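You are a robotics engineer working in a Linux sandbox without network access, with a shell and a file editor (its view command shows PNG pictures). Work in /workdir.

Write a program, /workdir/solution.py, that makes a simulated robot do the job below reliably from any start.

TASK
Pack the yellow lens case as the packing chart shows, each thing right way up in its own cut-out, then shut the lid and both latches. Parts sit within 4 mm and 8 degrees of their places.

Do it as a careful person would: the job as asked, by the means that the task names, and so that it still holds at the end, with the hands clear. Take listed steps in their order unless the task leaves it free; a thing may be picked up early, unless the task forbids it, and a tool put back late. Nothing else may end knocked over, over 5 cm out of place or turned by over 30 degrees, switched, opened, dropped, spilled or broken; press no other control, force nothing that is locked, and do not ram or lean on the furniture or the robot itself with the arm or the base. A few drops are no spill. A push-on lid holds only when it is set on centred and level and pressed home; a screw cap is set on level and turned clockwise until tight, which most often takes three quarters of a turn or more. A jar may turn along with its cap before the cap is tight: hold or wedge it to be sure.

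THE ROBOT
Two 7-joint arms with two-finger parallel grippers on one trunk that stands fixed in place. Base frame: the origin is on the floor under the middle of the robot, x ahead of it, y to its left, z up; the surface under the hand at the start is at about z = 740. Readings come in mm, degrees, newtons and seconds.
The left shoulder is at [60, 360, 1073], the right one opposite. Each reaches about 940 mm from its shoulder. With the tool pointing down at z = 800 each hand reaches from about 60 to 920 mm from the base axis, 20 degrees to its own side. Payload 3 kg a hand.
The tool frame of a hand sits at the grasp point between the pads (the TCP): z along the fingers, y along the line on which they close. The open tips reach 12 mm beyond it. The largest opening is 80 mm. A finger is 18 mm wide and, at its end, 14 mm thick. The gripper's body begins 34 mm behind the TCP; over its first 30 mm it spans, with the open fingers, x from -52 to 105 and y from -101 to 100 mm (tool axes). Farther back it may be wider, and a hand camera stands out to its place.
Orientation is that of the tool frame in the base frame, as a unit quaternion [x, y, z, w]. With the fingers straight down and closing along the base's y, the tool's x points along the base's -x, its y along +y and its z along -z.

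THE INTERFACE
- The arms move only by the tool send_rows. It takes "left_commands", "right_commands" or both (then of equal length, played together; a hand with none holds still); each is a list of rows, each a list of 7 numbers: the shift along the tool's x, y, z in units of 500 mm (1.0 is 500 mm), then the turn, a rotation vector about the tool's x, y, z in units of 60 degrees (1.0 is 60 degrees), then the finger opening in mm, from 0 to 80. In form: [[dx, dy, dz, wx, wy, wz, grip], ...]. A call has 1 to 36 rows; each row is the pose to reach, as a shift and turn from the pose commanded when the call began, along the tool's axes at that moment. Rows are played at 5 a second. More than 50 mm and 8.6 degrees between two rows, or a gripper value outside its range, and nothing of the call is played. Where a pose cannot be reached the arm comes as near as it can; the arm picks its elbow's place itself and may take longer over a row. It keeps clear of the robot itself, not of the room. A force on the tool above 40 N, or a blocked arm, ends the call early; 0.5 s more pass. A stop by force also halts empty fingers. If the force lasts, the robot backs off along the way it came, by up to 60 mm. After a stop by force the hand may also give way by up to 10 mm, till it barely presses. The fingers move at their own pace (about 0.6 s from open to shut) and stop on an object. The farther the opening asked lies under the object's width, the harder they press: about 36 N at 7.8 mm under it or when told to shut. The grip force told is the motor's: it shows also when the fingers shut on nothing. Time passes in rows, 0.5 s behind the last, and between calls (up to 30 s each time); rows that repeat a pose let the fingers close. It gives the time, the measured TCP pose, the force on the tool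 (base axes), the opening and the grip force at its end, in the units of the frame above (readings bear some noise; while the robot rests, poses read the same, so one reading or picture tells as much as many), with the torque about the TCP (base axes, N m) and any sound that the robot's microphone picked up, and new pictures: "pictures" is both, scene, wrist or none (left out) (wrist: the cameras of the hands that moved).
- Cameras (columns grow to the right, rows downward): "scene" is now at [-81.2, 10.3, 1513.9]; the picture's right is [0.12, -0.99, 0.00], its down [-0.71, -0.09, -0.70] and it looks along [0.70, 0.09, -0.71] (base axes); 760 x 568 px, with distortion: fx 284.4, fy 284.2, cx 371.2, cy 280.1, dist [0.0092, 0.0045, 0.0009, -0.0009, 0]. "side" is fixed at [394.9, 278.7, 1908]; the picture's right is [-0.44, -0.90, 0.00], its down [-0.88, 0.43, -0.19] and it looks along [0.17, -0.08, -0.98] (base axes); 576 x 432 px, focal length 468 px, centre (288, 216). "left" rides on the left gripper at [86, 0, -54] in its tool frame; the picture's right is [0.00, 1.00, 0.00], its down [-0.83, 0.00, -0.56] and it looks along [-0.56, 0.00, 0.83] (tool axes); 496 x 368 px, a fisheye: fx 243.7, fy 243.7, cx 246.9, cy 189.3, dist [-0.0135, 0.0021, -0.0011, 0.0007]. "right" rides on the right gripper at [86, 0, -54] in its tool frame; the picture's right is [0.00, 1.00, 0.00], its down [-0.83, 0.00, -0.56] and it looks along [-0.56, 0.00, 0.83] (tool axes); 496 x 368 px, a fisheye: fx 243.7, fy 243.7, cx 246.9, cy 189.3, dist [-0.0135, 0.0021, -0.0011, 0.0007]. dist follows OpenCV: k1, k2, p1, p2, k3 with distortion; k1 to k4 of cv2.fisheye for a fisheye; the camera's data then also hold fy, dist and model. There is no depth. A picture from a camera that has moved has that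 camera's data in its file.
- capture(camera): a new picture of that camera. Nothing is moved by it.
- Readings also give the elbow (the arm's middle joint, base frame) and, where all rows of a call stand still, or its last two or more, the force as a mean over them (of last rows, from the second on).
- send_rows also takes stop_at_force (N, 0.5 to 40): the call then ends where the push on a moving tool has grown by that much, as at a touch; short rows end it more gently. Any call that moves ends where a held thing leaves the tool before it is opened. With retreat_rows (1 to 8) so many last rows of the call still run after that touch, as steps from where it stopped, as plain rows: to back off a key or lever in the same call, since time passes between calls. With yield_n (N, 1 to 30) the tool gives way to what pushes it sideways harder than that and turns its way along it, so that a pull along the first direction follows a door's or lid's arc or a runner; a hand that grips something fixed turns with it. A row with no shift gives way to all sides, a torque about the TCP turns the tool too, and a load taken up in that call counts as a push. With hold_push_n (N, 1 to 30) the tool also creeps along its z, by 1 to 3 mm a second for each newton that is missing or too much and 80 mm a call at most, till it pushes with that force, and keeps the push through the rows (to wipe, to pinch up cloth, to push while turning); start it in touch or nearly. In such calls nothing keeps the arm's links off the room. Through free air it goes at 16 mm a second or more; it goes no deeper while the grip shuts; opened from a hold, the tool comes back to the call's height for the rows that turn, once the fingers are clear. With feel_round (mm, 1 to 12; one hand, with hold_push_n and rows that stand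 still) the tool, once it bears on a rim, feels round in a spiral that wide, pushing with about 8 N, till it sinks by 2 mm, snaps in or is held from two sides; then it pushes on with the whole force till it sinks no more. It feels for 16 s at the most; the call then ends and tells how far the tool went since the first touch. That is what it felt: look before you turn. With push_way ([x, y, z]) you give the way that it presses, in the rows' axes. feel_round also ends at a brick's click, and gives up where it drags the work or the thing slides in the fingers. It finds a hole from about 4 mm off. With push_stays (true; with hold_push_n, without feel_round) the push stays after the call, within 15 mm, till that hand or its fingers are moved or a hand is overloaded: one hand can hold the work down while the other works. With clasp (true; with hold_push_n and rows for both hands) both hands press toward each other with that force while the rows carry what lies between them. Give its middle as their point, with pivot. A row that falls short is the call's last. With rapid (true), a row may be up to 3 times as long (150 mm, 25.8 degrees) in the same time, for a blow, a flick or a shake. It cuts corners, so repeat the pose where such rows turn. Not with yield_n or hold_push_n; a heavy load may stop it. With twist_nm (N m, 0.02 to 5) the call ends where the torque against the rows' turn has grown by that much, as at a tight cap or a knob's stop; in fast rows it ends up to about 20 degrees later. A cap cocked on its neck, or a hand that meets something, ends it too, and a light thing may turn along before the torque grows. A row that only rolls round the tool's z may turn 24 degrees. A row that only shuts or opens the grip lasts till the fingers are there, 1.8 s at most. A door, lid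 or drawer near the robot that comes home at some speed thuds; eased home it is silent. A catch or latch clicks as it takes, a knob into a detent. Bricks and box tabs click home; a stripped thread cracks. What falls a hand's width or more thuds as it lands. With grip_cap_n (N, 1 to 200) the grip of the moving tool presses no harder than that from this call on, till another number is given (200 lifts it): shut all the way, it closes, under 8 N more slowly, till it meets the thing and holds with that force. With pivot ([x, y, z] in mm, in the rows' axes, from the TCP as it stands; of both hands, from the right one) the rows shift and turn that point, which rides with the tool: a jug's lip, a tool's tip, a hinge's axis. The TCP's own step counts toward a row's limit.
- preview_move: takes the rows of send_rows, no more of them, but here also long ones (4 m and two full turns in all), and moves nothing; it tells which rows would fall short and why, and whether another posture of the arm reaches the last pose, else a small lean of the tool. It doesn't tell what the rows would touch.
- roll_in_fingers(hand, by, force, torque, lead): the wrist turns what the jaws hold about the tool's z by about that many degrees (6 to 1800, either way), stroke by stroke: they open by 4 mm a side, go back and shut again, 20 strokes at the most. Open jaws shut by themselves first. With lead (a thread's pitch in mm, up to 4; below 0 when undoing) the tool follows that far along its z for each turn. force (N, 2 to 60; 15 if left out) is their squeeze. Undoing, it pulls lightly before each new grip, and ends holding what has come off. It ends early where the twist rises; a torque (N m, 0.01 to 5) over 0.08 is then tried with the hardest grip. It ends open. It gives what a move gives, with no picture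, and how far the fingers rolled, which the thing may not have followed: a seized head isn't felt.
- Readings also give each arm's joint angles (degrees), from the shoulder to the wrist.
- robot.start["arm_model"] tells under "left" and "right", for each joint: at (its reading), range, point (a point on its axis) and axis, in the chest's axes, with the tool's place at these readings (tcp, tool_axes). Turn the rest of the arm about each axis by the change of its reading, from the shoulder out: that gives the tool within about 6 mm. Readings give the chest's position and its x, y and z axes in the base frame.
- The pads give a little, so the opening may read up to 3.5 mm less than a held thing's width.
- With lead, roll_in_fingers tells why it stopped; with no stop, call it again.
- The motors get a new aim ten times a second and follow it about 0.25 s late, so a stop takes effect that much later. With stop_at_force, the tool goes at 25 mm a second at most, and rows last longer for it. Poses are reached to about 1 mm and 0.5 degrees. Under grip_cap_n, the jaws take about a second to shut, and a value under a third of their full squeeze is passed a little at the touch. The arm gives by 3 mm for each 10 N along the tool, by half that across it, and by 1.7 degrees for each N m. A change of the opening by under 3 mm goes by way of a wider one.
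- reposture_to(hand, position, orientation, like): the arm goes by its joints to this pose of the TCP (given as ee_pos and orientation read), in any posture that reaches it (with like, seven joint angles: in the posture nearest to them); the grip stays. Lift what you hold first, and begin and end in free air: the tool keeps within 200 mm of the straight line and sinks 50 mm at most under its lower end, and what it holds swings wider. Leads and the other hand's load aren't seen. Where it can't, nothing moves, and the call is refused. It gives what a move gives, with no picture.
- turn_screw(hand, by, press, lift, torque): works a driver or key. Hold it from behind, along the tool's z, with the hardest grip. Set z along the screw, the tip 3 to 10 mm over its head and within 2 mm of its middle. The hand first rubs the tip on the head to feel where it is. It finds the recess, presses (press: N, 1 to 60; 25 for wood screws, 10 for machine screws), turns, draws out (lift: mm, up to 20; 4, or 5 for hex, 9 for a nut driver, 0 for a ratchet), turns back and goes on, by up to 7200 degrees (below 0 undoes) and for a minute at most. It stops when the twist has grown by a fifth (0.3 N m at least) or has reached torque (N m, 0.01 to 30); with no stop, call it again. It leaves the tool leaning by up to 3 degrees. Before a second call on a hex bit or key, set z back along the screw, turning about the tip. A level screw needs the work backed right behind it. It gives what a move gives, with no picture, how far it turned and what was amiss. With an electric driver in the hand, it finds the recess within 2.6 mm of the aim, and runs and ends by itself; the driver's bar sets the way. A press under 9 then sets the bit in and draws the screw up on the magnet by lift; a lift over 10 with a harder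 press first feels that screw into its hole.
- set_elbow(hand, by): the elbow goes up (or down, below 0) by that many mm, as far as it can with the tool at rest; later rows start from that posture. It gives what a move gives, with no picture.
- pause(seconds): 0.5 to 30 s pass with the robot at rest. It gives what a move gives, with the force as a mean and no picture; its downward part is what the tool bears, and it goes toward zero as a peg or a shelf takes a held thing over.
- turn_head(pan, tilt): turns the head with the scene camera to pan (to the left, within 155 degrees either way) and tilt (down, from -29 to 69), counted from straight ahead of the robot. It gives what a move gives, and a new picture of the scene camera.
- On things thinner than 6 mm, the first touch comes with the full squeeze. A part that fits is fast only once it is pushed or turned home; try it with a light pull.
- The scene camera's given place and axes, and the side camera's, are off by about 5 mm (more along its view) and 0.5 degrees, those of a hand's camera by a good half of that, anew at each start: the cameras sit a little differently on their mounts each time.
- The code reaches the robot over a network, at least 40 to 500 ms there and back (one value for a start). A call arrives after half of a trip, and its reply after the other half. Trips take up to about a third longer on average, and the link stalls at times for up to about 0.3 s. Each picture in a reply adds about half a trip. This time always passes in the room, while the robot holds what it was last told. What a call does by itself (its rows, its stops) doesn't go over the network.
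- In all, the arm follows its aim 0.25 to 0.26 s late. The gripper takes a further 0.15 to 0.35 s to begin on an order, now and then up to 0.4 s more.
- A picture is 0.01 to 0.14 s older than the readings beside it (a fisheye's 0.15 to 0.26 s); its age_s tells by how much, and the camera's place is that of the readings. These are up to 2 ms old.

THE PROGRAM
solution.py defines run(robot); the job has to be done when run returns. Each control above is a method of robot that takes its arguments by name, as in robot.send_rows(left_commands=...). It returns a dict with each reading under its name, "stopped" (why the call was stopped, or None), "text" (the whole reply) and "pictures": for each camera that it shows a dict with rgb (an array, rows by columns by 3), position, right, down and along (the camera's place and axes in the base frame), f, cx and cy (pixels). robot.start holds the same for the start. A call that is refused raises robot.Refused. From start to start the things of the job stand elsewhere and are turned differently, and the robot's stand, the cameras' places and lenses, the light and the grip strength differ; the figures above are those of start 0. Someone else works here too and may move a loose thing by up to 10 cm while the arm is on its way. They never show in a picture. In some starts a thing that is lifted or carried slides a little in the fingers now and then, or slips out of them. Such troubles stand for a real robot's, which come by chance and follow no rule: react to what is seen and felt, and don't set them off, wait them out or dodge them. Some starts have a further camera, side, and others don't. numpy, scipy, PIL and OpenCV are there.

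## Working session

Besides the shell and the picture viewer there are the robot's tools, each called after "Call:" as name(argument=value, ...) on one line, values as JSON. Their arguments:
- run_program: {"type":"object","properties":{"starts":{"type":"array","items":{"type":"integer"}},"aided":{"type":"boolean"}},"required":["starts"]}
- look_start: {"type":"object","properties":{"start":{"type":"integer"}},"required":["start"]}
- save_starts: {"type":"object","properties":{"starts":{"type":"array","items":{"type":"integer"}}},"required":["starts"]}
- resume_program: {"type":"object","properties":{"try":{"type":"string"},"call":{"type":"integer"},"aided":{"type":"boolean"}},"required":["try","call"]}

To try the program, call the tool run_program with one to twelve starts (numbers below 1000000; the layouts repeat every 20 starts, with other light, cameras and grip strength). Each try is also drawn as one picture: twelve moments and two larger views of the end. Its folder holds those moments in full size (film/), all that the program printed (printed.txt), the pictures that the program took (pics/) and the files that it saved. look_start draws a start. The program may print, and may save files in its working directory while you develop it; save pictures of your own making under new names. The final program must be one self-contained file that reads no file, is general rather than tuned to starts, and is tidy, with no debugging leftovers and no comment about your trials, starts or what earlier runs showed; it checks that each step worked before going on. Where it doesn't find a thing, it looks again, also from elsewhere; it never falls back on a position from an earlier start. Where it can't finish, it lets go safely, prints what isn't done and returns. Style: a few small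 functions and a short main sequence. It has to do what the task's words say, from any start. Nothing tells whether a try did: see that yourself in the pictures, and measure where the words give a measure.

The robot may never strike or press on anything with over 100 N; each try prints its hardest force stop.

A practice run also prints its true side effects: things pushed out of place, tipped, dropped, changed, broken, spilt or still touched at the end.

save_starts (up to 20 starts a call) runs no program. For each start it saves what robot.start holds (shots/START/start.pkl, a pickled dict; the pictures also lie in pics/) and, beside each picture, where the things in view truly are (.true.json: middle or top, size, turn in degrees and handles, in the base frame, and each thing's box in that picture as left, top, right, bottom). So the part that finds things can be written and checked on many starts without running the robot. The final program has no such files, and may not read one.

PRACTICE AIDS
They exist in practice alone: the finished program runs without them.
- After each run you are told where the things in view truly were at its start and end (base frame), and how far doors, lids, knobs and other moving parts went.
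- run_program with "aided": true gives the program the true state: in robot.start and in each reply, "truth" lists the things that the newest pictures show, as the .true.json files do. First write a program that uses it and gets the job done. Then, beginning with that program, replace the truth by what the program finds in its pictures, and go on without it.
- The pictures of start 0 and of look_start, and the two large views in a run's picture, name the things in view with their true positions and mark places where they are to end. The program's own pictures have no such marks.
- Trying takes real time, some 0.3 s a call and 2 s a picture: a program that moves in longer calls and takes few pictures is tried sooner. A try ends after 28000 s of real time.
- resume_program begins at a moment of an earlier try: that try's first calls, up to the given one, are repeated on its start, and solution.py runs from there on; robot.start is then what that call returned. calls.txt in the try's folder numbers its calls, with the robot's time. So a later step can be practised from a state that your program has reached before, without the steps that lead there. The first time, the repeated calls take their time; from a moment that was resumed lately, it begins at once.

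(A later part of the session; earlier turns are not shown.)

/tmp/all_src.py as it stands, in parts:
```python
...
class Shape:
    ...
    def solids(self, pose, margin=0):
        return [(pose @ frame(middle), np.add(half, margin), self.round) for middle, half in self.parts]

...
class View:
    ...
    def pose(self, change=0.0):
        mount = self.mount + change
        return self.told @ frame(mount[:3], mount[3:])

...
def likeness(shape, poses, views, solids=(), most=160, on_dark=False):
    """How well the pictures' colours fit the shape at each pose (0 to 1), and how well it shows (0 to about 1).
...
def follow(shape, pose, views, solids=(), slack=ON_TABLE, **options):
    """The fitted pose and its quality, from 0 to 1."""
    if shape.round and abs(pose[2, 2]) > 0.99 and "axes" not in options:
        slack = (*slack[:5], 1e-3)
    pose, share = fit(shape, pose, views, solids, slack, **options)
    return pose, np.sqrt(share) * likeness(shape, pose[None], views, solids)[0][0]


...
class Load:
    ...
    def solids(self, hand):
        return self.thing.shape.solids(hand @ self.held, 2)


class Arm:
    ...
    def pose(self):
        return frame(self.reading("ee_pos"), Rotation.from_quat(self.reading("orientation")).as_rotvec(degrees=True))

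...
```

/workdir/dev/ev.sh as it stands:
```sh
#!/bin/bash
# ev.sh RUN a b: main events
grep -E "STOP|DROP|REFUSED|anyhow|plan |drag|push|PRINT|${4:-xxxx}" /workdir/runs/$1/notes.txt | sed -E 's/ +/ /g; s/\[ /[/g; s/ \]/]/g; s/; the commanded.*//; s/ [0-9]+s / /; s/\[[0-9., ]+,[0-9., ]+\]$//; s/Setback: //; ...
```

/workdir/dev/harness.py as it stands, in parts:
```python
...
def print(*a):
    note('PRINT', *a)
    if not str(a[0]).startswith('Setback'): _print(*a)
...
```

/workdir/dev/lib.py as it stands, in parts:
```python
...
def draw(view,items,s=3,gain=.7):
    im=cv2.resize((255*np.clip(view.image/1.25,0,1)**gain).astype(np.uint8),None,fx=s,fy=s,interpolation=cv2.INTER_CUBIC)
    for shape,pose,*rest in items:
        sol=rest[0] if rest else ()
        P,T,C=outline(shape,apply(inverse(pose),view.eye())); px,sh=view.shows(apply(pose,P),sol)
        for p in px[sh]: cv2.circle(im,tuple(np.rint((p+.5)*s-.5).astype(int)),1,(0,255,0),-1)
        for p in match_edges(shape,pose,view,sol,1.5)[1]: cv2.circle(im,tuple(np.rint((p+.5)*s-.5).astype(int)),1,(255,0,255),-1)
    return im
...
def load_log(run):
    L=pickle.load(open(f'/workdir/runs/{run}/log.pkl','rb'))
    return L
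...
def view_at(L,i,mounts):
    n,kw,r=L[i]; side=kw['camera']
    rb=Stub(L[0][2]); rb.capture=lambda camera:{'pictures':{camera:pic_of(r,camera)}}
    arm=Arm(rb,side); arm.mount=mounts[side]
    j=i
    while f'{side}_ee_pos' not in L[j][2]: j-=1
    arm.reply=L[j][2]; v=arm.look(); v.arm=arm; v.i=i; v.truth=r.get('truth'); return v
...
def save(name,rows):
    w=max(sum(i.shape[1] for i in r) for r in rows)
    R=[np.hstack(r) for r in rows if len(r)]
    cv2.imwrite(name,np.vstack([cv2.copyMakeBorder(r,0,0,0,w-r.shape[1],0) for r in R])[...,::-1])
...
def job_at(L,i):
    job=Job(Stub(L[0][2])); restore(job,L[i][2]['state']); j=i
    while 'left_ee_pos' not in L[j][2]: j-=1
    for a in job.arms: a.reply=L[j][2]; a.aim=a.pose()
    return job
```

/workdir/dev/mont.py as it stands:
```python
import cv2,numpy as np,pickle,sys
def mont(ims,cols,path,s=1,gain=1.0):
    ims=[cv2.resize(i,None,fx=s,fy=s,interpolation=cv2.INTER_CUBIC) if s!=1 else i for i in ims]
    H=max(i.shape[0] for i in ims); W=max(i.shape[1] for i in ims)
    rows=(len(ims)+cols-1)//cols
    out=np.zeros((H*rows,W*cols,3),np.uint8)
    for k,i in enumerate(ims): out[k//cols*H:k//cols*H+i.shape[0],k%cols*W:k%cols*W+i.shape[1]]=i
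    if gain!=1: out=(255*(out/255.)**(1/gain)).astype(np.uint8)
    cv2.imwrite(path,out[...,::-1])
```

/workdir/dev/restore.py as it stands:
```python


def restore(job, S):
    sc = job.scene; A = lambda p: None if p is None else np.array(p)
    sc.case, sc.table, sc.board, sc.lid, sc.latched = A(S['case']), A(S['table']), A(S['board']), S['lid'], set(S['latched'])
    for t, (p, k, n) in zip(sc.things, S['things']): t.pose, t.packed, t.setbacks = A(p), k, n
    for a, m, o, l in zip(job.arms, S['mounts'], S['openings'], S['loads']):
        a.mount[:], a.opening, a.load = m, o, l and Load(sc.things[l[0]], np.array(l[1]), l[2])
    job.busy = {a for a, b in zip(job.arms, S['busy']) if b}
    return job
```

```bash
cd /workdir; grep -E "REFUSED" runs/018_start72/notes.txt | head -2 | cut -c1-900; grep -E "REFUSED" runs/018_start74/notes.txt | sed -n '1p;5p' | cut -c1-900; grep -E "^#(39[0-4]|42[0-8]|52[0-6]|57[0-4]) " runs/018_start74/notes.txt | cut -c1-200; cat dev/lib.py
```

```text
#455 896s REFUSED reposture_to {'hand': 'left', 'position': [339.6229504897597, -160.88809017554578, 969.7630300644914], 'orientation': [0.9277263244001136, -0.13415345487657176, -0.3447341977050396, -0.04985028076548373], 'like': [53.54678099085485, 33.78608302975153, 0.0, 85.27729135827137, 23.28644724126134, 95.01448561387973, -148.05113364682052]} it found no way there; nothing moved
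#456 898s REFUSED reposture_to {'hand': 'left', 'position': [330.9355871531105, -191.0062008504018, 969.7630300644914], 'orientation': [0.8535533905932737, -0.35355339059327373, -0.35355339059327373, -0.14644660940672627], 'like': [59.61197339364931, 51.44624614036305, 0.0, 54.97330645646574, 11.565459835673222, 117.15856440399538, -164.2185421616491]} it found no way there; nothing moved
#217 375s REFUSED reposture_to {'hand': 'right', 'position': [308.26859143817114, 242.48052141163197, 885.1179697447986], 'orientation': [0.7109503642344511, -0.6880990048226262, 0.14482610578943642, 0.009733357020051146], 'like': [71.03011025797794, 34.80236157364638, 0.0, 95.60063418500675, -17.052347544040312, 59.00196500783033, -10.808277798879374]} it found no way there; nothing moved
#224 385s REFUSED reposture_to {'hand': 'right', 'position': [344.2364185903092, 183.06055055100913, 900.4517947603978], 'orientation': [-0.5923948516665856, 0.7796974933482239, -0.15769319703088244, -0.12756572500323063], 'like': [65.08446291326665, 34.92213713195637, 0.0, 91.46490735423055, -9.290832489383874, 75.49642234524897, -5.295948785962395]} it found no way there; nothing moved
#390 692s follow fisheye lens 0.76 0.15 0.69 [ 0.7  0.1 -0. ]
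#390 692s follow wide lens 0.93 0.19 0.79 [-0.5  0.2  0. ]
#390 692s follow card holder 0.89 0.21 0.84 [0.3 0.3 0. ]
#390 692s follow flash unit 0.90 0.21 0.55 [-0.9 -0.7 -0. ]
#392 697s near wide lens 0.65 [0.  0.8 0. ] False
#394 700s near wide lens 0.00 [0. 0. 0.] False
#394 700s PRINT Setback: the wide lens is not where it was.
#422 746s anyhow wide lens 0.71 [  39.  -262.8   28. ] [-0.8 -0.6 -0. ] [0.17, 0.71, 0.28, 0.0, 0.68]
#422 746s plan wide lens c19 right w60 pick[y128 t0 o80 n2 c5] place[y45 t-14 o66 n2 c2] 10 0.00
#424 766s follow fisheye lens 0.76 0.16 0.70 [ 0.6 -0.3 -0. ]
#424 766s follow wide lens 0.89 0.19 0.73 [-0.   1.2  0. ]
#424 766s follow card holder 0.89 0.21 0.82 [0.3 0.2 0. ]
#424 766s follow flash unit 0.80 0.23 0.52 [ 0.7  0.4 -0. ]
#426 770s near wide lens 0.63 [-0.7 -0.3  0. ] False
#428 773s near wide lens 0.00 [0. 0. 0.] False
#428 773s PRINT Setback: the wide lens is not where it was.
#526 933s follow fisheye lens 0.39 0.16 0.27 [-0.8 -0.2 -0. ]
#526 933s follow wide lens 0.94 0.17 0.68 [-0.  1.  0.]
#526 933s follow battery 0.71 0.15 0.87 [-16.2   8.8   0. ]
#526 933s PRINT Setback: things have moved near the battery.
#574 1009s follow fisheye lens 0.41 0.16 0.20 [ 1.1  9.  -0. ]
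#574 1009s follow wide lens 0.95 0.18 0.68 [ 0.6 -0.8  0. ]
#574 1009s follow battery 0.92 0.15 0.85 [ 0.3 -0.9  0. ]
#574 1009s PRINT Setback: things have moved near the battery.
import glob,pickle,json,sys,time
sys.path.insert(0,'/workdir/dev')
from mont import mont
src=''.join(open(f).read() for f in sorted(glob.glob('/workdir/src/[0-9]_*.py')))
open('/tmp/all_src.py','w').write(src)
exec(compile(src,'/tmp/all_src.py','exec'))
def note(*a): print(*[('%.2f'%x if isinstance(x,float) else x) for x in a])
np.set_printoptions(precision=2,suppress=True,linewidth=170)
LUT=np.zeros((257,3),np.uint8)
for k,c in {PALE:(200,200,200),DARK:(30,30,30),RED:(255,0,0),ORANGE:(255,128,0),YELLOW:(255,255,0),GREEN:(0,200,0),TEAL:(0,220,220),BLUE:(0,0,255),PURPLE:(200,0,255)}.items(): LUT[k]=c
def draw(view,items,s=3,gain=.7):
    im=cv2.resize((255*np.clip(view.image/1.25,0,1)**gain).astype(np.uint8),None,fx=s,fy=s,interpolation=cv2.INTER_CUBIC)
    for shape,pose,*rest in items:
        sol=rest[0] if rest else ()
        P,T,C=outline(shape,apply(inverse(pose),view.eye())); px,sh=view.shows(apply(pose,P),sol)
        for p in px[sh]: cv2.circle(im,tuple(np.rint((p+.5)*s-.5).astype(int)),1,(0,255,0),-1)
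        for p in match_edges(shape,pose,view,sol,1.5)[1]: cv2.circle(im,tuple(np.rint((p+.5)*s-.5).astype(int)),1,(255,0,255),-1)
    return im
SH={c[0]:c[1] for c in CHART}; SH['orange battery']=BATTERY
def true_pose(t): return frame(t['centre'],Z*(t['yaw']+(90 if 'batt' in t['name'] else 0)))
def true_case(T):
    t=[t for t in T if t['name']=='yellow lens case'][0]; p=frame(t['centre'],Z*(t['yaw']+90))@frame((5.4,.2,-32)); return p
import os
sys.path.insert(0,'/workdir')
def truth_of(s):
    T={}
    for f in glob.glob(f'/workdir/shots/{s}/pics/*.true.json'):
        for t in json.load(open(f))['things']: T[(t['name'],tuple(t['centre']))]=t
    return list(T.values())
class Stub:
    def __init__(s,start): s.start=start
def true_scene(T):
    sc=Scene(); sc.case=true_case(T); sc.table=sc.case.copy()
    for t in T:
        if 'chart' in t['name']: sc.board=frame((*t['centre'][:2],740),Z*(t['yaw']+90))@frame((-26,0,0))@BOARD_REST
    for t in sorted(T,key=lambda t:-t['centre'][1]):
        for th in sc.things:
            if th.pose is None and th.name in t['name'] and 'case' not in t['name']: th.pose=true_pose(t); break
    return sc
def say(sc,plan):
    if not plan: return 'NONE'
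    f=lambda w:'y%d t%d o%d n%d c%.0f'%(yaw_of(w.keys[0]),np.degrees(np.arctan2(w.keys[0][2,0],-w.keys[0][2,2])),w.opening,len(w.keys),w.cost)
    return '%s w%d pick[%s] place[%s z%.0f]'%(plan.arm.side,plan.load.width,f(plan.pick),f(plan.place),sc.height(plan.place.keys[0]))
def load_log(run):
    L=pickle.load(open(f'/workdir/runs/{run}/log.pkl','rb'))
    return L
def pic_of(r,cam=None):
    p=r['pictures']; p=p[cam] if cam else next(iter(p.values()))
    return dict(p,rgb=cv2.imdecode(p['rgb'],1))
class Replay:
    class Refused(Exception): pass
    def __init__(s,L):
        s.L=L; s.i=0; s.start=dict(L[0][2],pictures={k:pic_of(L[0][2],k) for k in L[0][2]['pictures']})
def view_at(L,i,mounts):
    n,kw,r=L[i]; side=kw['camera']
    rb=Stub(L[0][2]); rb.capture=lambda camera:{'pictures':{camera:pic_of(r,camera)}}
    arm=Arm(rb,side); arm.mount=mounts[side]
    j=i
    while f'{side}_ee_pos' not in L[j][2]: j-=1
    arm.reply=L[j][2]; v=arm.look(); v.arm=arm; v.i=i; v.truth=r.get('truth'); return v
def captures(L): return [i for i,(n,kw,r) in enumerate(L) if n=='capture']
def calibrated(L):
    m={'left':np.zeros(6),'right':np.zeros(6)}
    vs=[view_at(L,i,m) for i in captures(L)[:6]]
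    T=[t for v in vs for t in v.truth]
    case,q=follow(CASE,true_case(T),vs,slack=(10,10,2,1e-3,1e-3,5),reaches=(8,4,2,1,1),calibrate=True)
    return m,case
def all_truth(L,upto):
    T={}
    for n,kw,r in L[:upto+1]:
        for t in r.get('truth') or []: T[(t['name'],t['centre'][1]>0 if 'batt' in t['name'] else 0)]=t
    return list(T.values())
def crop(view,im,pt,s=3,r=90):
    c=np.rint(view.pixels(pt)*s).astype(int); im=cv2.copyMakeBorder(im,r,r,r,r,0)
    c=np.clip(c,0,np.array(im.shape[1::-1])-2*r-1)
    return im[c[1]:c[1]+2*r,c[0]:c[0]+2*r]
def save(name,rows):
    w=max(sum(i.shape[1] for i in r) for r in rows)
    R=[np.hstack(r) for r in rows if len(r)]
    cv2.imwrite(name,np.vstack([cv2.copyMakeBorder(r,0,0,0,w-r.shape[1],0) for r in R])[...,::-1])
def replay(run,upto,own=True):
    """runs the try's own program on its log up to a call; gives (globals, job)"""
    import types
    L=load_log(run); src=open(f'/workdir/runs/{run}/solution.py').read().split('# ---- development harness')[0] if own else open('/tmp/all_src.py').read()
    mod=types.ModuleType('sol'); sys.modules['sol']=mod; G=mod.__dict__; exec(compile(src,'sol','exec'),G); G['note']=lambda *a:None
    class Stop(BaseException): pass
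    class R(Replay):
        def __getattr__(s,name):
            def call(**kw):
                s.i+=1
                if s.i>upto or s.i>=len(L): raise Stop()
                n,k,r=L[s.i]; assert n==name,(s.i,n,name)
                return dict(r,pictures={c:pic_of(r,c) for c in r.get('pictures') or {}})
            return call
    jobs=[]; J=G['Job']
    G['Job']=lambda robot:(jobs.append(J(robot)),jobs[-1])[1]
    try: G['run'](R(L))
    except Stop: pass
    return G,jobs[0]
def mounts_of(run):
    import re
    l=[l for l in open(f'/workdir/runs/{run}/notes.txt') if 'array' in l and ' case ' in l][-1]
    a=[np.array([float(x) for x in m.split(',')]) for m in re.findall(r'array\(\[(.*?)\]\)',l)]
    return dict(zip(('left','right'),a))
def raw(view,s=2,gain=.7): return draw(view,[],s,gain)
def labels(view,s=2): return cv2.resize(LUT[view.labels],None,fx=s,fy=s,interpolation=cv2.INTER_NEAREST)
def scene_at(L,i):
    """the scene from the truth up to call i (upright things only are right)"""
    T={}
    for n,kw,r in L[:i+1]:
        B=[t for t in r.get('truth') or [] if 'batt' in t['name']]
        for t in r.get('truth') or []:
            if 'batt' not in t['name']: T[t['name']]=t
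        if len(B)==2: T['b0'],T['b1']=B
    sc=true_scene(list(T.values())); return sc,T
exec(open('/workdir/dev/restore.py').read())
def job_at(L,i):
    job=Job(Stub(L[0][2])); restore(job,L[i][2]['state']); j=i
    while 'left_ee_pos' not in L[j][2]: j-=1
    for a in job.arms: a.reply=L[j][2]; a.aim=a.pose()
    return job
```

```bash
cd /workdir; echo == 75; dev/ev.sh 018_start75 0 2000 | grep -v "^#.*plan .* 0 $" | awk 'NR<=70'; echo ...; echo == 81; dev/ev.sh 018_start81 0 2000 | grep -i -E "brush|STOP|PRINT" | head -60
```

```text
== 75
#57 DROP air blower [4 -336.1 176.9]
#80 anyhow air blower 0.86 [56 -280.5 21.] [1. 0.2 -0.] 
#90 anyhow air blower 0.90 [56 -280.3 21.] [1. 0.2 -0.] 
#174 DROP lens brush [-69 -2.3 139.1]
#275 DROP battery [52 -186.4 184.]
#298 anyhow battery 0.95 [144. -188 10.] [0.5 -0.9 0.] 
#314 anyhow battery 0.89 [143 -187.6 10.] [0.4 -0.9 0.] 
#314 plan battery c36 right w38 pick[y-63 t44 o48 n2 c13] place[y-45 t44 o44 n2 c4] 6 0.00
#343 plan battery c28 right w38 pick[y-44 t-14 o60 n2 c7] place[y-90 t75 o44 n2 c6] 8 1.00
#427 DROP flash unit [-56. -105 187.8]
#440 anyhow flash unit 0.78 [-48 -201.1 28.] [0.2 -1. 0.] 
#449 anyhow flash unit 0.79 [-49 -200.8 28.] [0.2 -1. -0.] 
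#944 anyhow lens brush 0.87 [-68 5.7 64.] [-0.7 0. -0.7] 
#1854 PRINT Not done: packing the lens brush; shutting the lid and the latches.
...
== 81
#384 PRINT things have moved near the wide lens.
#547 PRINT the wide lens is not where it was.
#712 PRINT the wide lens did not come down freely.
#813 PRINT the card holder is not where it was.
#958 plan lens brush c17 left w16 pick[y-38 t9 o38 n2 c7] place[y-90 t9 o22 n2 c9] 0 
#961 PRINT things have moved near the lens brush.
#992 STOP row 7 (right hand): the held thing left the tool
#992 PRINT the right arm stopped: row 7 (right hand): the held thing left the tool
#1089 plan lens brush c30 right w16 pick[y-38 t0 o38 n3 c10] place[y89 t0 o22 n2 c8] 0 
#1102 DROP lens brush [-144 117.8 151.3]
#1128 anyhow lens brush 0.80 [-141 99. 8.] [-0.8 0.5 0.] 
#1140 anyhow lens brush 0.77 [-141 98.7 8.] [-0.8 0.5 -0.] 
#1195 PRINT the wide lens is not where it was.
#1242 PRINT no way to take: lens brush.
#1258 anyhow lens brush 0.77 [-140 99.3 8.] [-0.8 0.5 -0.] 
#1270 anyhow lens brush 0.76 [-140 98.7 8.] [0.8 -0.5 0.] 
#1270 PRINT no way to take: lens brush.
#1286 anyhow lens brush 0.78 [-140 99.2 8.] [0.8 -0.5 0.] 
#1298 anyhow lens brush 0.73 [-141. 98 8.] [-0.8 0.5 -0.] 
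#1298 PRINT no way to take: lens brush.
#1314 anyhow lens brush 0.81 [-140 98.8 8.] [-0.8 0.5 0.] 
#1326 anyhow lens brush 0.75 [-141. 98 8.] [-0.9 0.5 0.] 
#1326 PRINT no way to take: lens brush.
#1342 anyhow lens brush 0.79 [-141. 99 8.] [-0.9 0.5 0.] 
#1354 anyhow lens brush 0.75 [-141 98.9 10.1] [0.8 -0.5 -0.1] 
#1354 PRINT no way to take: lens brush.
#1357 PRINT Not done: packing the lens brush; shutting the lid and the latches.
```

```bash
cd /workdir; sed -n '1,2000p' runs/018_start75/notes.txt | awk '{k=substr($1,2)+0; if((k>=170&&k<=230)||(k>=470&&k<=560)) print}' | grep -v follow | cut -c1-170 | head -70; echo; dev/ev.sh 018_start81 0 1250 | cut -c1-110 | head -100
```

```text
#170 301s width 15.40 16.00
#174 307s DROP lens brush [-69.1  -2.3 139.1]
#176 311s PRINT Setback: practice drop 4.
#199 344s case 0.76 [ 0.7 -0.6  0. ] [-0. -0. -0.]
#199 344s seated lens brush 0.63 [ 4.4 -0.9  4.2] [ 2.2  0.6 -0.2]
#213 363s seated lens brush 0.53 [2.  0.2 4.7] [ 0.2 -0.   0.2]
#213 363s top [0.71, 0.45, 0.0, 0.46]
#213 363s plan card holder c8 right w14 pick[y-6 t0 o36 n2 c4] place[y89 t0 o20 n2 c3] 0 
#221 377s near card holder 0.93 [-1.   0.7  0. ] False
#223 379s near card holder 0.94 [ 0.3 -0.1 -0. ] False
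#224 382s width 13.60 14.00
#228 389s held card holder 0.85 [-0.6  0.  -0.3] [-0.  -0.4 -0. ] 0.85 0.85
#228 389s case 0.71 [-0.5  0.3  0. ] [-0.  -0.   0.1]
#472 824s in 18.56 18.00 21.64 True
#475 827s case 0.80 [-0.1 -0.3  0. ] [-0.  -0.  -0.2]
#475 827s seated flash unit 0.72 [-0.4  0.2 -3.4] [-0.3  0.1 -0.2]
#475 827s plan wide lens c33 right w56 pick[y-95 t45 o66 n3 c18] place[y120 t45 o62 n2 c6] 0 
#491 852s near wide lens 0.68 [ 1.3 -0.4  0. ] False
#493 854s near wide lens 0.92 [-0.5  0.3  0. ] False
#494 857s width 55.10 56.00
#509 879s held wide lens 0.63 [-0.7 -0.6  0.3] [ 0.3 -0.3  0. ] 0.63 0.66
#509 879s case 0.73 [-0.6 -2.4 -0. ] [-0.  -0.   0.1]
#511 882s in 48.28 30.00 37.50 True
#512 886s felt 29.96 [0.8 2.1]
#515 889s case 0.69 [0.4 1.9 0. ] [-0.  -0.   0.1]
#515 889s seated wide lens 0.52 [ 0.2 -0.4 -0.8] [ 0.2  0.1 -0. ]
#526 903s case 0.78 [-0.1 -1.3  0. ] [-0.  -0.   0.1]
#526 903s seated air blower 0.70 [ 0.2 -0.4 -0.8] [ 0.  0. -0.]
#526 903s seated fisheye lens 0.76 [-0.5 -1.3 -0.3] [ 0.6 -0.4 -0. ]
#526 903s seated portrait lens 0.65 [-1.   0.6  1.2] [ 0. -1. -0.]
#526 903s seated wide lens 0.75 [0.3 0.3 0.4] [ 0.6  0.4 -0. ]
#526 903s seated lens brush 0.56 [ 1.7 -0.  10.6] [ 0.2  0.8 -0.3]
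#526 903s seated card holder 0.80 [-0.2  1.4  2.1] [-0.9 -0.2  0.5]
#526 903s seated filter wallet 0.86 [-0.3  1.8  2.9] [-0.9 -0.1 -0. ]
#526 903s seated battery 0.84 [-1.1  0.4  3. ] [ 0.  -0.7 -0.3]
#526 903s seated battery 0.86 [0.4 0.8 2.8] [-0.9 -0.5 -0.3]
#526 903s seated flash unit 0.76 [ 0.   1.3 -0.3] [-0.   0.3 -0.2]
#548 936s case 0.61 [-0.1 -0.   0. ] [-0.  -0.  -0.2]
#548 936s seated lens brush 0.53 [2.6 0.1 6.9] [-0.4 -1.8  1.2]
#556 946s seated lens brush 0.50 [1.3 0.5 4.7] [0.2 0.1 0.1]
#556 946s top [0.73, 0.47, 0.0, 0.47]

#42 plan air blower c10 right w42 pick[y17 t0 o64 n2 c1] place[y29 t0 o48 n2 c9] 0 
#63 plan fisheye lens c5 left w45 pick[y-40 t0 o67 n2 c2] place[y-15 t0 o51 n2 c4] 0 
#77 DROP fisheye lens [35 14.9 159.1]
#102 anyhow fisheye lens 0.70 [47 21.5 70.9] [0.3 0.7 0.6] [0.0, 0.0, 0.0, 0.7, -0.05]
#115 anyhow fisheye lens 0.74 [48. 21. 70] [0.3 0.7 0.6] 
#115 plan fisheye lens c39 left w45 pick[y-141 t25 o67 n2 c24] place[y14 t75 o51 n2 c5] 6 1.00
#160 anyhow fisheye lens 0.78 [-35 399.9 25.] [-0. 0. 1.] 
#170 anyhow fisheye lens 0.70 [-35 399.5 25.] [0. 0. 1.] 
#170 plan fisheye lens c7 left w45 pick[y-15 t0 o67 n2 c2] place[y-15 t0 o51 n2 c4] 0 
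#189 plan portrait lens c6 left w50 pick[y-28 t0 o72 n2 c0] place[y0 t0 o56 n2 c5] 0 
#212 plan wide lens c4 right w56 pick[y30 t0 o78 n2 c1] place[y14 t0 o62 n2 c3] 0 
#227 DROP wide lens [43 137. 202.2]
#253 anyhow wide lens 0.60 [48 87.7 78.] [0.4 -0.7 0.6] [0.0, 0.0, 0.0, 0.6, -0.05]
#269 anyhow wide lens 0.55 [48 88.6 79.1] [0.4 -0.7 0.6] [0.0, 0.0, 0.0, 0.55, -0.05]
#286 anyhow wide lens 0.61 [47 87.7 77.9] [0.4 -0.7 0.6] [0.0, 0.0, 0.0, 0.61, -0.05]
#305 anyhow wide lens 0.55 [47 87.6 78.8] [0.4 -0.7 0.6] [0.0, 0.0, 0.0, 0.55, -0.05]
#323 anyhow wide lens 0.60 [48 87.7 78.1] [0.4 -0.7 0.6] [0.0, 0.0, 0.0, 0.6, -0.05]
#341 anyhow wide lens 0.56 [48 88. 78.4] [0.4 -0.7 0.6] [0.0, 0.0, 0.0, 0.56, -0.05]
#362 anyhow wide lens 0.60 [47 87.6 78.1] [0.4 -0.7 0.6] [0.0, 0.0, 0.0, 0.6, -0.05]
#380 anyhow wide lens 0.57 [48 88.2 78.1] [0.4 -0.7 0.6] [0.0, 0.0, 0.0, 0.57, -0.05]
#380 plan wide lens c39 left w56 pick[y-35 t-6 o66 n2 c27] place[y0 t29 o62 n2 c1] 8 0.00
#384 PRINT things have moved near the wide lens.
#384 drag wide lens [26 14.1 0.]
#410 anyhow wide lens 0.55 [43 91.7 78.2] [0.8 -0.5 0.4] [0.0, 0.0, 0.0, 0.55, -0.05]
#425 anyhow wide lens 0.51 [48 90.6 78.7] [0.7 -0.5 0.5] [0.0, 0.0, 0.0, 0.51, -0.05]
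#441 anyhow wide lens 0.57 [50. 90 78.3] [0.7 -0.5 0.5] [0.0, 0.0, 0.0, 0.57, -0.05]
#460 anyhow wide lens 0.53 [49 89.9 79.5] [0.7 -0.5 0.5] [0.0, 0.0, 0.0, 0.53, -0.05]
#478 anyhow wide lens 0.56 [49 90.2 78.4] [0.7 -0.5 0.5] [0.0, 0.0, 0.0, 0.56, -0.05]
#496 anyhow wide lens 0.51 [50 90. 78.5] [0.7 -0.5 0.5] [0.0, 0.0, 0.0, 0.51, -0.05]
#517 anyhow wide lens 0.57 [50. 90 78.3] [0.7 -0.5 0.5] [0.0, 0.0, 0.0, 0.57, -0.05]
#535 anyhow wide lens 0.53 [49 90. 79.7] [0.7 -0.5 0.5] [0.0, 0.0, 0.0, 0.53, -0.05]
#535 plan wide lens c38 left w56 pick[y120 t32 o78 n2 c25] place[y0 t0 o62 n2 c1] 8 0.00
#547 PRINT the wide lens is not where it was.
#569 anyhow wide lens 0.55 [43 92.1 78.] [0.8 -0.5 0.3] [0.0, 0.0, 0.0, 0.55, -0.05]
#584 anyhow wide lens 0.49 [42 94.5 81.7] [0.8 -0.6 0.2] [0.0, 0.0, 0.0, 0.49, -0.05]
#600 anyhow wide lens 0.54 [49 90.1 78.] [0.7 -0.5 0.5] [0.0, 0.0, 0.0, 0.54, -0.05]
#619 anyhow wide lens 0.54 [47 89.9 79.] [0.7 -0.5 0.5] [0.0, 0.0, 0.0, 0.54, -0.05]
#637 anyhow wide lens 0.54 [47 90.5 78.5] [0.7 -0.5 0.5] [0.0, 0.0, 0.0, 0.54, -0.05]
#655 anyhow wide lens 0.52 [50 89.6 79.4] [0.7 -0.5 0.5] [0.0, 0.0, 0.0, 0.52, -0.05]
#676 anyhow wide lens 0.54 [47 90.7 78.2] [0.7 -0.5 0.5] [0.0, 0.0, 0.0, 0.54, -0.05]
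#694 anyhow wide lens 0.54 [49 90.5 80.3] [0.7 -0.5 0.5] [0.0, 0.0, 0.0, 0.54, -0.05]
#694 plan wide lens c43 left w56 pick[y120 t31 o78 n2 c24] place[y0 t0 o62 n2 c1] 8 0.00
#712 PRINT the wide lens did not come down freely.
#748 anyhow wide lens 0.78 [63. 401 30.] [0. -0. -1.] 
#758 anyhow wide lens 0.78 [62 401.9 33.7] [-0. -0. -1.] 
#758 plan card holder c8 right w14 pick[y74 t0 o36 n2 c4] place[y89 t0 o20 n2 c3] 0 
#771 DROP card holder [-65 -217.2 154.5]
#794 anyhow card holder 0.88 [4. -193 7.] [-0. -1. 0.] 
#805 anyhow card holder 0.79 [4 -193.1 7.] [0. -1. 0.] 
#805 plan card holder c31 right w70 pick[y-89 t0 o80 n2 c5] place[y44 t0 o76 n2 c4] 8 0.00
#813 PRINT the card holder is not where it was.
#831 anyhow card holder 0.85 [3 -193.4 7.] [0. -1. 0.] 
#842 anyhow card holder 0.80 [4 -193.1 7.] [0. -1. -0.] 
#842 plan card holder c34 right w70 pick[y-89 t0 o80 n2 c6] place[y0 t0 o76 n2 c3] 8 0.00
#860 plan card holder c28 right w46 pick[y90 t45 o68 n2 c7] place[y180 t-45 o52 n2 c5] 10 0.00
#883 plan card holder c19 right w14 pick[y-90 t44 o36 n2 c5] place[y89 t-44 o20 n2 c10] 0 
#915 plan filter wallet c6 left w18 pick[y6 t10 o40 n2 c2] place[y-90 t9 o24 n2 c3] 0 
#938 plan battery c4 left w20 pick[y-90 t0 o42 n2 c1] place[y0 t0 o26 n2 c3] 0 
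#958 plan lens brush c17 left w16 pick[y-38 t9 o38 n2 c7] place[y-90 t9 o22 n2 c9] 0 
#961 PRINT things have moved near the lens brush.
#961 plan battery c8 right w20 pick[y76 t9 o42 n2 c2] place[y0 t9 o26 n2 c3] 0 
#982 plan flash unit c3 right w34 pick[y61 t0 o56 n2 c2] place[y89 t0 o40 n2 c2] 0 
#992 STOP row 7 (right hand): the held thing left the tool
#992 PRINT the right arm stopped: row 7 (right hand): the held thing left the tool
#1017 anyhow flash unit 0.70 [104 -216. 17.] [-0.8 0.6 0.] 
#1033 anyhow flash unit 0.77 [104 -215.6 17.] [-0.8 0.6 0.] 
#1033 plan flash unit c34 right w74 pick[y54 t-29 o80 n2 c7] place[y-45 t59 o80 n2 c3] 8 0.00
#1057 plan flash unit c36 right w34 pick[y-155 t-30 o56 n2 c19] place[y89 t60 o40 n2 c12] 0 
#1089 plan lens brush c30 right w16 pick[y-38 t0 o38 n3 c10] place[y89 t0 o22 n2 c8] 0 
#1102 DROP lens brush [-144 117.8 151.3]
#1128 anyhow lens brush 0.80 [-141 99. 8.] [-0.8 0.5 0.] 
#1140 anyhow lens brush 0.77 [-141 98.7 8.] [-0.8 0.5 -0.] 
#1140 plan wide lens c23 left w56 pick[y-163 t-45 o78 n2 c7] place[y0 t44 o62 n2 c2] 8 0.00
#1165 plan wide lens c26 left w56 pick[y0 t-15 o78 n2 c15] place[y-14 t75 o62 n2 c2] 6 1.00
#1186 plan wide lens c17 left w56 pick[y-44 t0 o78 n2 c3] place[y-30 t0 o62 n2 c2] 0 
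#1195 PRINT the wide lens is not where it was.
#1213 anyhow wide lens 0.80 [-111 339.5 30.] [0. 0. 1.] 
#1223 anyhow wide lens 0.73 [-111 339.6 30.] [0. -0. 1.] 
#1223 plan wide lens c9 left w56 pick[y169 t-10 o78 n2 c4] place[y-30 t-10 o62 n2 c3] 0 
#1242 PRINT no way to take: lens brush.
```

```bash
cd /workdir; dev/ev.sh 018_start82 0 700 | cut -c1-110 | head -60; echo; echo == 73;  dev/ev.sh 018_start73 0 1250 | cut -c1-110 | head -120
```

```text
#42 plan air blower c12 right w42 pick[y0 t0 o64 n2 c3] place[y29 t0 o48 n2 c9] 0 
#55 STOP stopped (right hand): the held thing left the tool
#55 PRINT the right arm stopped: stopped (right hand): the held thing left the tool
#76 anyhow air blower 0.88 [-81 -492.9 43.] [0. -0. 1.] 
#89 anyhow air blower 0.89 [-80 -492.6 43.] [-0. -0. 1.] 
#89 plan air blower c13 right w42 pick[y-2 t0 o64 n2 c3] place[y29 t0 o48 n2 c9] 0 
#99 STOP row 7 (right hand): the held thing left the tool
#99 PRINT the right arm stopped: row 7 (right hand): the held thing left the tool
#121 anyhow air blower 0.84 [-80 -493.4 43.] [0. 0. 1.] 
#134 anyhow air blower 0.89 [-80 -493.1 43.] [0. -0. 1.] 
#134 plan air blower c18 right w42 pick[y-12 t0 o64 n2 c3] place[y29 t0 o48 n2 c9] 0 
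#144 STOP row 7 (right hand): the held thing left the tool
#144 PRINT the right arm stopped: row 7 (right hand): the held thing left the tool
#166 anyhow air blower 0.88 [-80 -493.8 43.] [-0. 0. 1.] 
#178 anyhow air blower 0.89 [-79 -493.8 43.] [0. 0. 1.] 
#178 plan fisheye lens c6 left w45 pick[y-36 t0 o67 n2 c3] place[y0 t0 o51 n2 c3] 0 
#201 plan portrait lens c6 left w50 pick[y-29 t0 o72 n2 c0] place[y0 t0 o56 n2 c6] 0 
#223 plan wide lens c14 right w56 pick[y-44 t29 o78 n2 c4] place[y134 t30 o62 n2 c4] 0 
#259 plan card holder c10 right w14 pick[y-20 t9 o36 n2 c4] place[y89 t9 o20 n2 c4] 0 
#274 DROP card holder [-80 -174.8 153.1]
#297 anyhow card holder 0.84 [-140 -173.7 23.] [0. -0. 1.] 
#306 anyhow card holder 0.89 [-140 -174. 23.] [0. -0. 1.] 
#306 plan card holder c25 right w14 pick[y-5 t10 o36 n2 c5] place[y89 t9 o20 n2 c4] 0 
#323 plan filter wallet c5 left w18 pick[y4 t0 o40 n2 c3] place[y-90 t0 o24 n2 c2] 0 
#346 plan lens brush c13 left w16 pick[y-6 t10 o38 n2 c2] place[y-90 t10 o22 n2 c9] 0 
#366 plan battery c7 left w20 pick[y-10 t10 o42 n2 c2] place[y0 t9 o26 n2 c3] 0 
#376 DROP battery [-148 155.2 164.9]
#398 anyhow battery 0.32 [-3. -427 27.] [-0. -0. -1.] [0.17, 0.0, 0.32, 0.01, 0.26, -0.05]
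#415 anyhow battery 0.37 [79 96.1 68.2] [-0.6 0.1 0.8] [0.0, 0.0, 0.0, 0.0, 0.37, -0.05]
#437 anyhow battery 0.00 [77 100.9 66.3] [-0.6 0.1 0.8] [0.0, 0.0, 0.0, 0.0, 0.0, -0.05]
#455 anyhow battery 0.05 [2 -470.4 19.] [0.6 0.8 -0.] [0.0, 0.05, 0.0, 0.0, 0.0, -0.05]
#473 anyhow battery 0.06 [10 -435.1 19.] [0.8 0.6 -0.] [0.0, 0.06, 0.0, 0.0, 0.0, -0.05]
#473 PRINT not found: battery.
#473 plan battery c8 right w20 pick[y-49 t10 o42 n2 c3] place[y0 t9 o26 n2 c3] 0 
#494 plan flash unit c18 right w34 pick[y-11 t9 o56 n2 c5] place[y89 t9 o40 n2 c2] 0 
#504 DROP flash unit [-96 -111.1 184.2]
#525 anyhow flash unit 0.33 [-56 106.7 60.5] [-0.1 0.4 0.9] 
#541 anyhow flash unit 0.59 [-260 268.3 37.] [0. -0. -1.] 
#555 STOP stopped (left hand): the arm was blocked (forearm on something outside)
#555 PRINT the left arm stopped: stopped (left hand): the arm was blocked (forearm on something outside)
#555 plan flash unit c39 left w34 pick[y69 t-45 o56 n3 c26] place[y-45 t44 o40 n2 c1] 8 0.00
#556 STOP stopped (left hand): the arm was blocked
#556 PRINT the left arm stopped: stopped (left hand): the arm was blocked
#556 plan flash unit c40 left w34 pick[y94 t-44 o56 n3 c24] place[y-45 t44 o40 n2 c1] 8 0.00
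#557 STOP stopped (left hand): the arm was blocked (forearm on something outside)
#557 PRINT the left arm stopped: stopped (left hand): the arm was blocked (forearm on something outside)
#557 plan air blower c27 right w42 pick[y84 t-9 o64 n2 c4] place[y44 t-10 o48 n2 c12] 0 
#578 plan flash unit c39 left w34 pick[y69 t-45 o56 n3 c26] place[y-45 t44 o40 n2 c1] 8 0.00
#588 PRINT things have moved near the flash unit.
#593 STOP stopped (left hand): the arm was blocked
#593 PRINT the left arm stopped: stopped (left hand): the arm was blocked
#594 STOP stopped (left hand): the arm was blocked (forearm on something outside)
#594 PRINT the left arm stopped: stopped (left hand): the arm was blocked (forearm on something outside)
#595 STOP stopped (left hand): the arm was blocked (forearm on something outside)
#595 PRINT the left arm stopped: stopped (left hand): the arm was blocked (forearm on something outside)
#606 STOP stopped (left hand): the arm was blocked (forearm on something outside)
#606 PRINT the left arm stopped: stopped (left hand): the arm was blocked (forearm on something outside)
#608 PRINT Not done: packing the battery; packing the flash unit; shutting the lid and the latches.

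== 73
#42 plan air blower c11 right w42 pick[y25 t0 o64 n2 c2] place[y30 t0 o48 n2 c9] 0 
#57 DROP air blower [4 -112.2 177.1]
#78 anyhow air blower 0.95 [-15 -58.3 79.1] [-0.6 0.8 -0.] 
#86 anyhow air blower 0.96 [-15 -58.1 79.1] [-0.6 0.8 -0.] 
#86 plan air blower c38 left w42 pick[y-52 t-32 o64 n2 c15] place[y-119 t59 o48 n2 c12] 0 
#116 plan fisheye lens c6 left w45 pick[y-32 t0 o67 n2 c3] place[y-14 t0 o51 n2 c3] 0 
#139 plan portrait lens c6 left w50 pick[y-19 t0 o72 n2 c1] place[y0 t0 o56 n2 c5] 0 
#152 DROP portrait lens [52 -9. 194.3]
#179 anyhow portrait lens 0.49 [117 -128. 27.] [-0.8 0.1 0.6] 
#190 anyhow portrait lens 0.15 [123 -120.6 29.1] [-0.9 -0.1 0.4] 
#207 anyhow portrait lens 0.34 [-63 145.3 88.] [-0.2 0.9 0.4] 
#226 anyhow portrait lens 0.37 [-31 130.3 86.2] [0.4 0.9 0.3] 
#239 anyhow portrait lens 0.25 [-33 130.6 87.1] [0.2 0.9 0.3] [0.0, 0.12, 0.04, 0.25, -0.05]
#258 anyhow portrait lens 0.64 [-47 82.1 82.7] [0.3 1. -0.1] 
#270 anyhow portrait lens 0.83 [-48. 82 82.2] [0.3 1. -0.1] 
#270 plan portrait lens c31 left w50 pick[y-105 t-50 o60 n2 c19] place[y-149 t44 o56 n2 c6] 0 
#278 PRINT the portrait lens is not where it was.
#302 anyhow portrait lens 0.82 [-48 83. 82.1] [0.3 1. -0.1] 
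#310 anyhow portrait lens 0.82 [-48 82.9 81.7] [0.3 1. -0.1] 
#310 plan portrait lens c28 left w50 pick[y-105 t-50 o72 n2 c13] place[y-134 t44 o56 n2 c7] 0 
#318 PRINT the portrait lens is not where it was.
#342 anyhow portrait lens 0.82 [-47 83.1 82.2] [0.3 1. -0.1] 
#350 anyhow portrait lens 0.82 [-48. 83. 82] [0.3 1. -0.1] 
#350 plan portrait lens c28 left w50 pick[y-105 t-35 o72 n2 c11] place[y-134 t59 o56 n2 c10] 0 
#353 PRINT things have moved near the portrait lens.
#372 anyhow portrait lens 0.82 [-48. 82 82.4] [0.3 1. -0.1] 
#380 anyhow portrait lens 0.82 [-48 83. 82.4] [0.3 1. -0.1] 
#380 plan portrait lens c29 left w50 pick[y-106 t-51 o72 n2 c10] place[y-134 t44 o56 n2 c7] 0 
#388 PRINT the portrait lens is not where it was.
#412 anyhow portrait lens 0.83 [-48. 83. 82] [0.3 1. -0.1] 
#420 anyhow portrait lens 0.83 [-48. 83. 82] [0.3 1. -0.1] 
#420 plan portrait lens c29 left w50 pick[y-105 t-50 o60 n2 c18] place[y-149 t44 o56 n2 c6] 0 
#428 PRINT the portrait lens is not where it was.
#452 anyhow portrait lens 0.47 [-40 128.2 83.] [0. 1. 0.1] 
#460 anyhow portrait lens 0.27 [-39 128.7 86.4] [0. 1. 0.3] [0.0, 0.1, 0.0, 0.27, -0.05]
#475 anyhow portrait lens 0.26 [-101 21.9 111.7] [-1. 0.1 0.] 
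#494 anyhow portrait lens 0.70 [-48. 82 82.5] [0.3 1. -0.1] 
#504 anyhow portrait lens 0.81 [-48. 82 82.1] [0.3 1. -0.1] 
#504 plan portrait lens c29 left w50 pick[y-106 t-35 o72 n2 c10] place[y-134 t59 o56 n2 c10] 0 
#507 PRINT things have moved near the portrait lens.
#526 anyhow portrait lens 0.42 [0 -120.9 79.5] [0.4 -0.9 -0.2] 
#539 anyhow portrait lens 0.40 [6 -144.4 84.1] [0.2 -1. 0.] [0.0, 0.0, 0.0, 0.4, -0.05]
#554 anyhow portrait lens 0.69 [-48 82.7 82.7] [0.3 1. -0.1] 
#563 anyhow portrait lens 0.81 [-48 83. 82.3] [0.3 1. -0.1] 
#563 plan portrait lens c29 left w50 pick[y-106 t-35 o72 n2 c10] place[y-134 t59 o56 n2 c8] 0 
#582 PRINT the portrait lens did not come to rest in its place.
#608 plan lens brush c16 left w16 pick[y-75 t9 o38 n2 c5] place[y-89 t10 o22 n2 c9] 0 
#620 DROP lens brush [-167 181.6 142.8]
#641 anyhow lens brush 0.78 [-169 187.8 11.] [0. -0. 1.] 
#650 anyhow lens brush 0.75 [-168 188. 11.] [-0. -0. -1.] 
#650 plan lens brush c29 left w16 pick[y-77 t-30 o38 n2 c10] place[y89 t59 o22 n2 c4] 8 0.00
#657 PRINT the lens brush is not where it was.
#679 anyhow lens brush 0.80 [-169 187.7 11.] [0. 0. -1.] 
#688 anyhow lens brush 0.76 [-168 188.2 11.] [0. 0. 1.] 
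#688 plan lens brush c29 left w16 pick[y-77 t-30 o38 n2 c10] place[y89 t59 o22 n2 c4] 8 0.00
#712 plan lens brush c36 right w16 pick[y91 t-44 o38 n2 c9] place[y90 t44 o22 n2 c9] 0 
#741 plan card holder c9 right w14 pick[y-38 t9 o36 n2 c3] place[y90 t9 o20 n2 c4] 0 
#768 plan filter wallet c3 left w18 pick[y-29 t0 o40 n2 c1] place[y-89 t0 o24 n2 c2] 0 
#782 DROP filter wallet [-29 288.8 174.5]
#805 anyhow filter wallet 0.93 [91 214.8 29.] [-0. -0. 1.] 
#817 anyhow filter wallet 0.92 [91 214.1 29.] [-0.8 0.6 0.] 
#817 plan filter wallet c23 left w18 pick[y139 t29 o40 n2 c9] place[y-90 t30 o24 n2 c4] 8 0.00
#846 plan filter wallet c21 left w18 pick[y-89 t-44 o40 n2 c9] place[y-89 t45 o24 n2 c5] 0 
#872 plan battery c7 left w20 pick[y46 t0 o42 n2 c4] place[y0 t0 o26 n2 c3] 0 
#892 plan battery c6 right w20 pick[y-5 t0 o42 n2 c3] place[y0 t0 o26 n2 c3] 0 
#914 plan flash unit c3 right w34 pick[y-8 t0 o56 n2 c1] place[y90 t0 o40 n2 c2] 0 
#934 plan portrait lens c14 left w50 pick[y-164 t-20 o72 n2 c4] place[y30 t-19 o56 n2 c5] 0 
#970 plan wide lens c11 right w56 pick[y135 t-9 o78 n2 c7] place[y45 t-9 o62 n2 c2] 6 1.00
#1010 plan wide lens c3 right w56 pick[y29 t0 o78 n2 c0] place[y15 t0 o62 n2 c3] 0 
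#1096 PRINT The case is packed, and its lid and both latches are shut.
```

```bash
cd /workdir; cat > /tmp/slips.py <<'EOF'
import glob,re,collections
lifts=collections.Counter(); slips=collections.defaultdict(list); per={}
for d in sorted(glob.glob('/workdir/runs/01[2-9]_*')+glob.glob('/workdir/runs/0[2-9][0-9]_*')):
    try: L=open(d+'/notes.txt').read().split('\n')
    except OSError: continue
    name=None; n=0; w=0
    for l in L:
        m=re.match(r'#(\d+) \d+s plan (.*?) c\d+ ',l)
        if m: name=m.group(2)
        m=re.match(r'#(\d+) \d+s width ([\d.]+) ([\d.]+)',l)
        if m and abs(float(m.group(2))-float(m.group(3)))<5: lifts[name]+=1; w=int(m.group(1))
        m=re.match(r'#(\d+) \d+s STOP (.*)left the tool',l)
        if m: slips[name].append(f"{d[-11:].replace('_start',':')}#{m.group(1)}+{int(m.group(1))-w}:{m.group(2)[:6]}"); n+=1
    per[d.split('/')[-1].replace('_start',':')]=n
for k in lifts: print(k,lifts[k],len(slips[k]),' '.join(slips[k]))
print(per)
EOF
python3 /tmp/slips.py
```

```text
air blower 73 3 018:82#55+2:stoppe 018:82#99+1:stoppe 018:82#144+1:stoppe
fisheye lens 59 1 018:71#158+1:stoppe
portrait lens 61 4 012:30#94+3:stoppe 017:61#170+1:stoppe 017:67#128+1:stoppe 018:71#655+1:stoppe
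wide lens 69 3 015:43#330+1:stoppe 015:49#135+1:stoppe 016:49#137+1:stoppe
filter wallet 55 1 015:45#218+2:stoppe
flash unit 53 5 015:43#234+3:stoppe 015:47#282+2:stoppe 015:47#461+7:stoppe 015:47#503+1:stoppe 018:81#992+1:stoppe
lens brush 57 2 015:49#450+1:stoppe 016:59#280+1:stoppe
card holder 55 2 016:55#145+1:stoppe 017:61#253+1:stoppe
battery 105 4 015:47#227+2:stoppe 015:49#260+1:stoppe 016:56#218+1:stoppe 017:60#349+1:stoppe
{'012:19': 0, '012:21': 0, '012:23': 0, '012:28': 0, '012:30': 1, '012:32': 0, '013:30': 1, '014:30': 1, '015:40': 0, '015:41': 0, '015:42': 0, '015:43': 2, '015:44': 0, '015:45': 1, '015:47': 4, '015:49': 3, '016:40': 0, '016:47': 0, '016:49': 1, '016:52': 0, '016:53': 0, '016:54': 0, '016:55': 1, '016:56': 1, '016:57': 0, '016:58': 0, '016:59': 1, '017:60': 1, '017:61': 2, '017:62': 0, '017:63': 0, '017:64': 0, '017:66': 0, '017:67': 1, '017:70': 0, '018:71': 2, '018:72': 0, '018:73': 0, '018:74': 0, '018:75': 0, '018:76': 0, '018:77': 0, '018:78': 0, '018:79': 0, '018:80': 0, '018:81': 1, '018:82': 3}
```

```bash
cd /workdir; cat > /tmp/t40.py <<'EOF'
exec(open('/workdir/dev/lib.py').read())
def tr(L,i,name):
    for j in range(i,0,-1):
        for t in L[j][2].get('truth') or []:
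            if name in t['name']: return j,t['centre'],t.get('tilt'),t['yaw']
rows=[]
for run,items in (('018_start74',[(394,3),(526,1),(574,1)]),('018_start73',[(278,2),(353,2),(657,4)]),('018_start81',[(813,5),(547,3),(1195,3)])):
    L=load_log(run); row=[]
    for i,k in items:
        job=job_at(L,i-1); th=job.scene.things[k]; v=view_at(L,i,{a.side:a.mount for a in job.arms})
        sol=job.scene.solids(th)
        print(run,i,th.name,tr(L,i,th.name),th.pose[:3,3],th.pose[:3,2],likeness(th.shape,th.pose[None],[v],sol),follow(th.shape,th.pose,[v],sol)[1])
        row.append(draw(v,[(th.shape,th.pose,sol)],1))
    rows.append(row)
save('/tmp/a.png',rows)
EOF
python3 /tmp/t40.py
```

```text
018_start74 394 wide lens (394, [502.0, -215.0, 768.0], 90, 128.0) [ 501.16 -213.33  768.03] [-0.78 -0.63 -0.  ] (array([0.1]), array([0.])) 0.0
018_start74 526 fisheye lens (526, [322.0, -352.0, 765.0], 0, 2.0) [ 322.06 -350.91  765.03] [-0. -0.  1.] (array([0.39]), array([0.16])) 0.27388834901996734
018_start74 574 fisheye lens (574, [322.0, -352.0, 765.0], 0, 2.0) [ 321.13 -351.24  765.04] [-0. -0.  1.] (array([0.41]), array([0.16])) 0.20430229341673112
018_start73 278 portrait lens (278, [565.0, 131.0, 822.0], 97, -52.0) [564.67 131.07 822.29] [ 0.27  0.96 -0.1 ] (array([0.44]), array([0.21])) 0.07059954462300431
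018_start73 353 portrait lens (353, [565.0, 131.0, 822.0], 97, -52.0) [564.4  131.   822.16] [ 0.28  0.96 -0.1 ] (array([0.51]), array([0.22])) 0.38770917842405084
018_start73 657 lens brush (657, [444.0, 236.0, 751.0], 0, 102.0) [443.98 235.83 751.09] [-0. -0. -1.] (array([0.97]), array([0.11])) 0.532151412066609
018_start81 813 card holder (813, [567.0, -245.0, 747.0], 90, -180.0) [ 567.34 -246.06  746.97] [-0.  1. -0.] (array([0.1]), array([0.])) 0.0
018_start81 547 wide lens (547, [613.0, 38.0, 818.0], 57, -98.0) [614.45  39.93 819.72] [ 0.64 -0.55  0.53] (array([0.92]), array([0.4])) 0.6200354197417953
018_start81 1195 wide lens (1195, [451.0, 288.0, 770.0], 0, -56.0) [463.83 227.26 769.97] [0. 0. 1.] (array([0.01]), array([0.3])) 0.0007865844444471285
```

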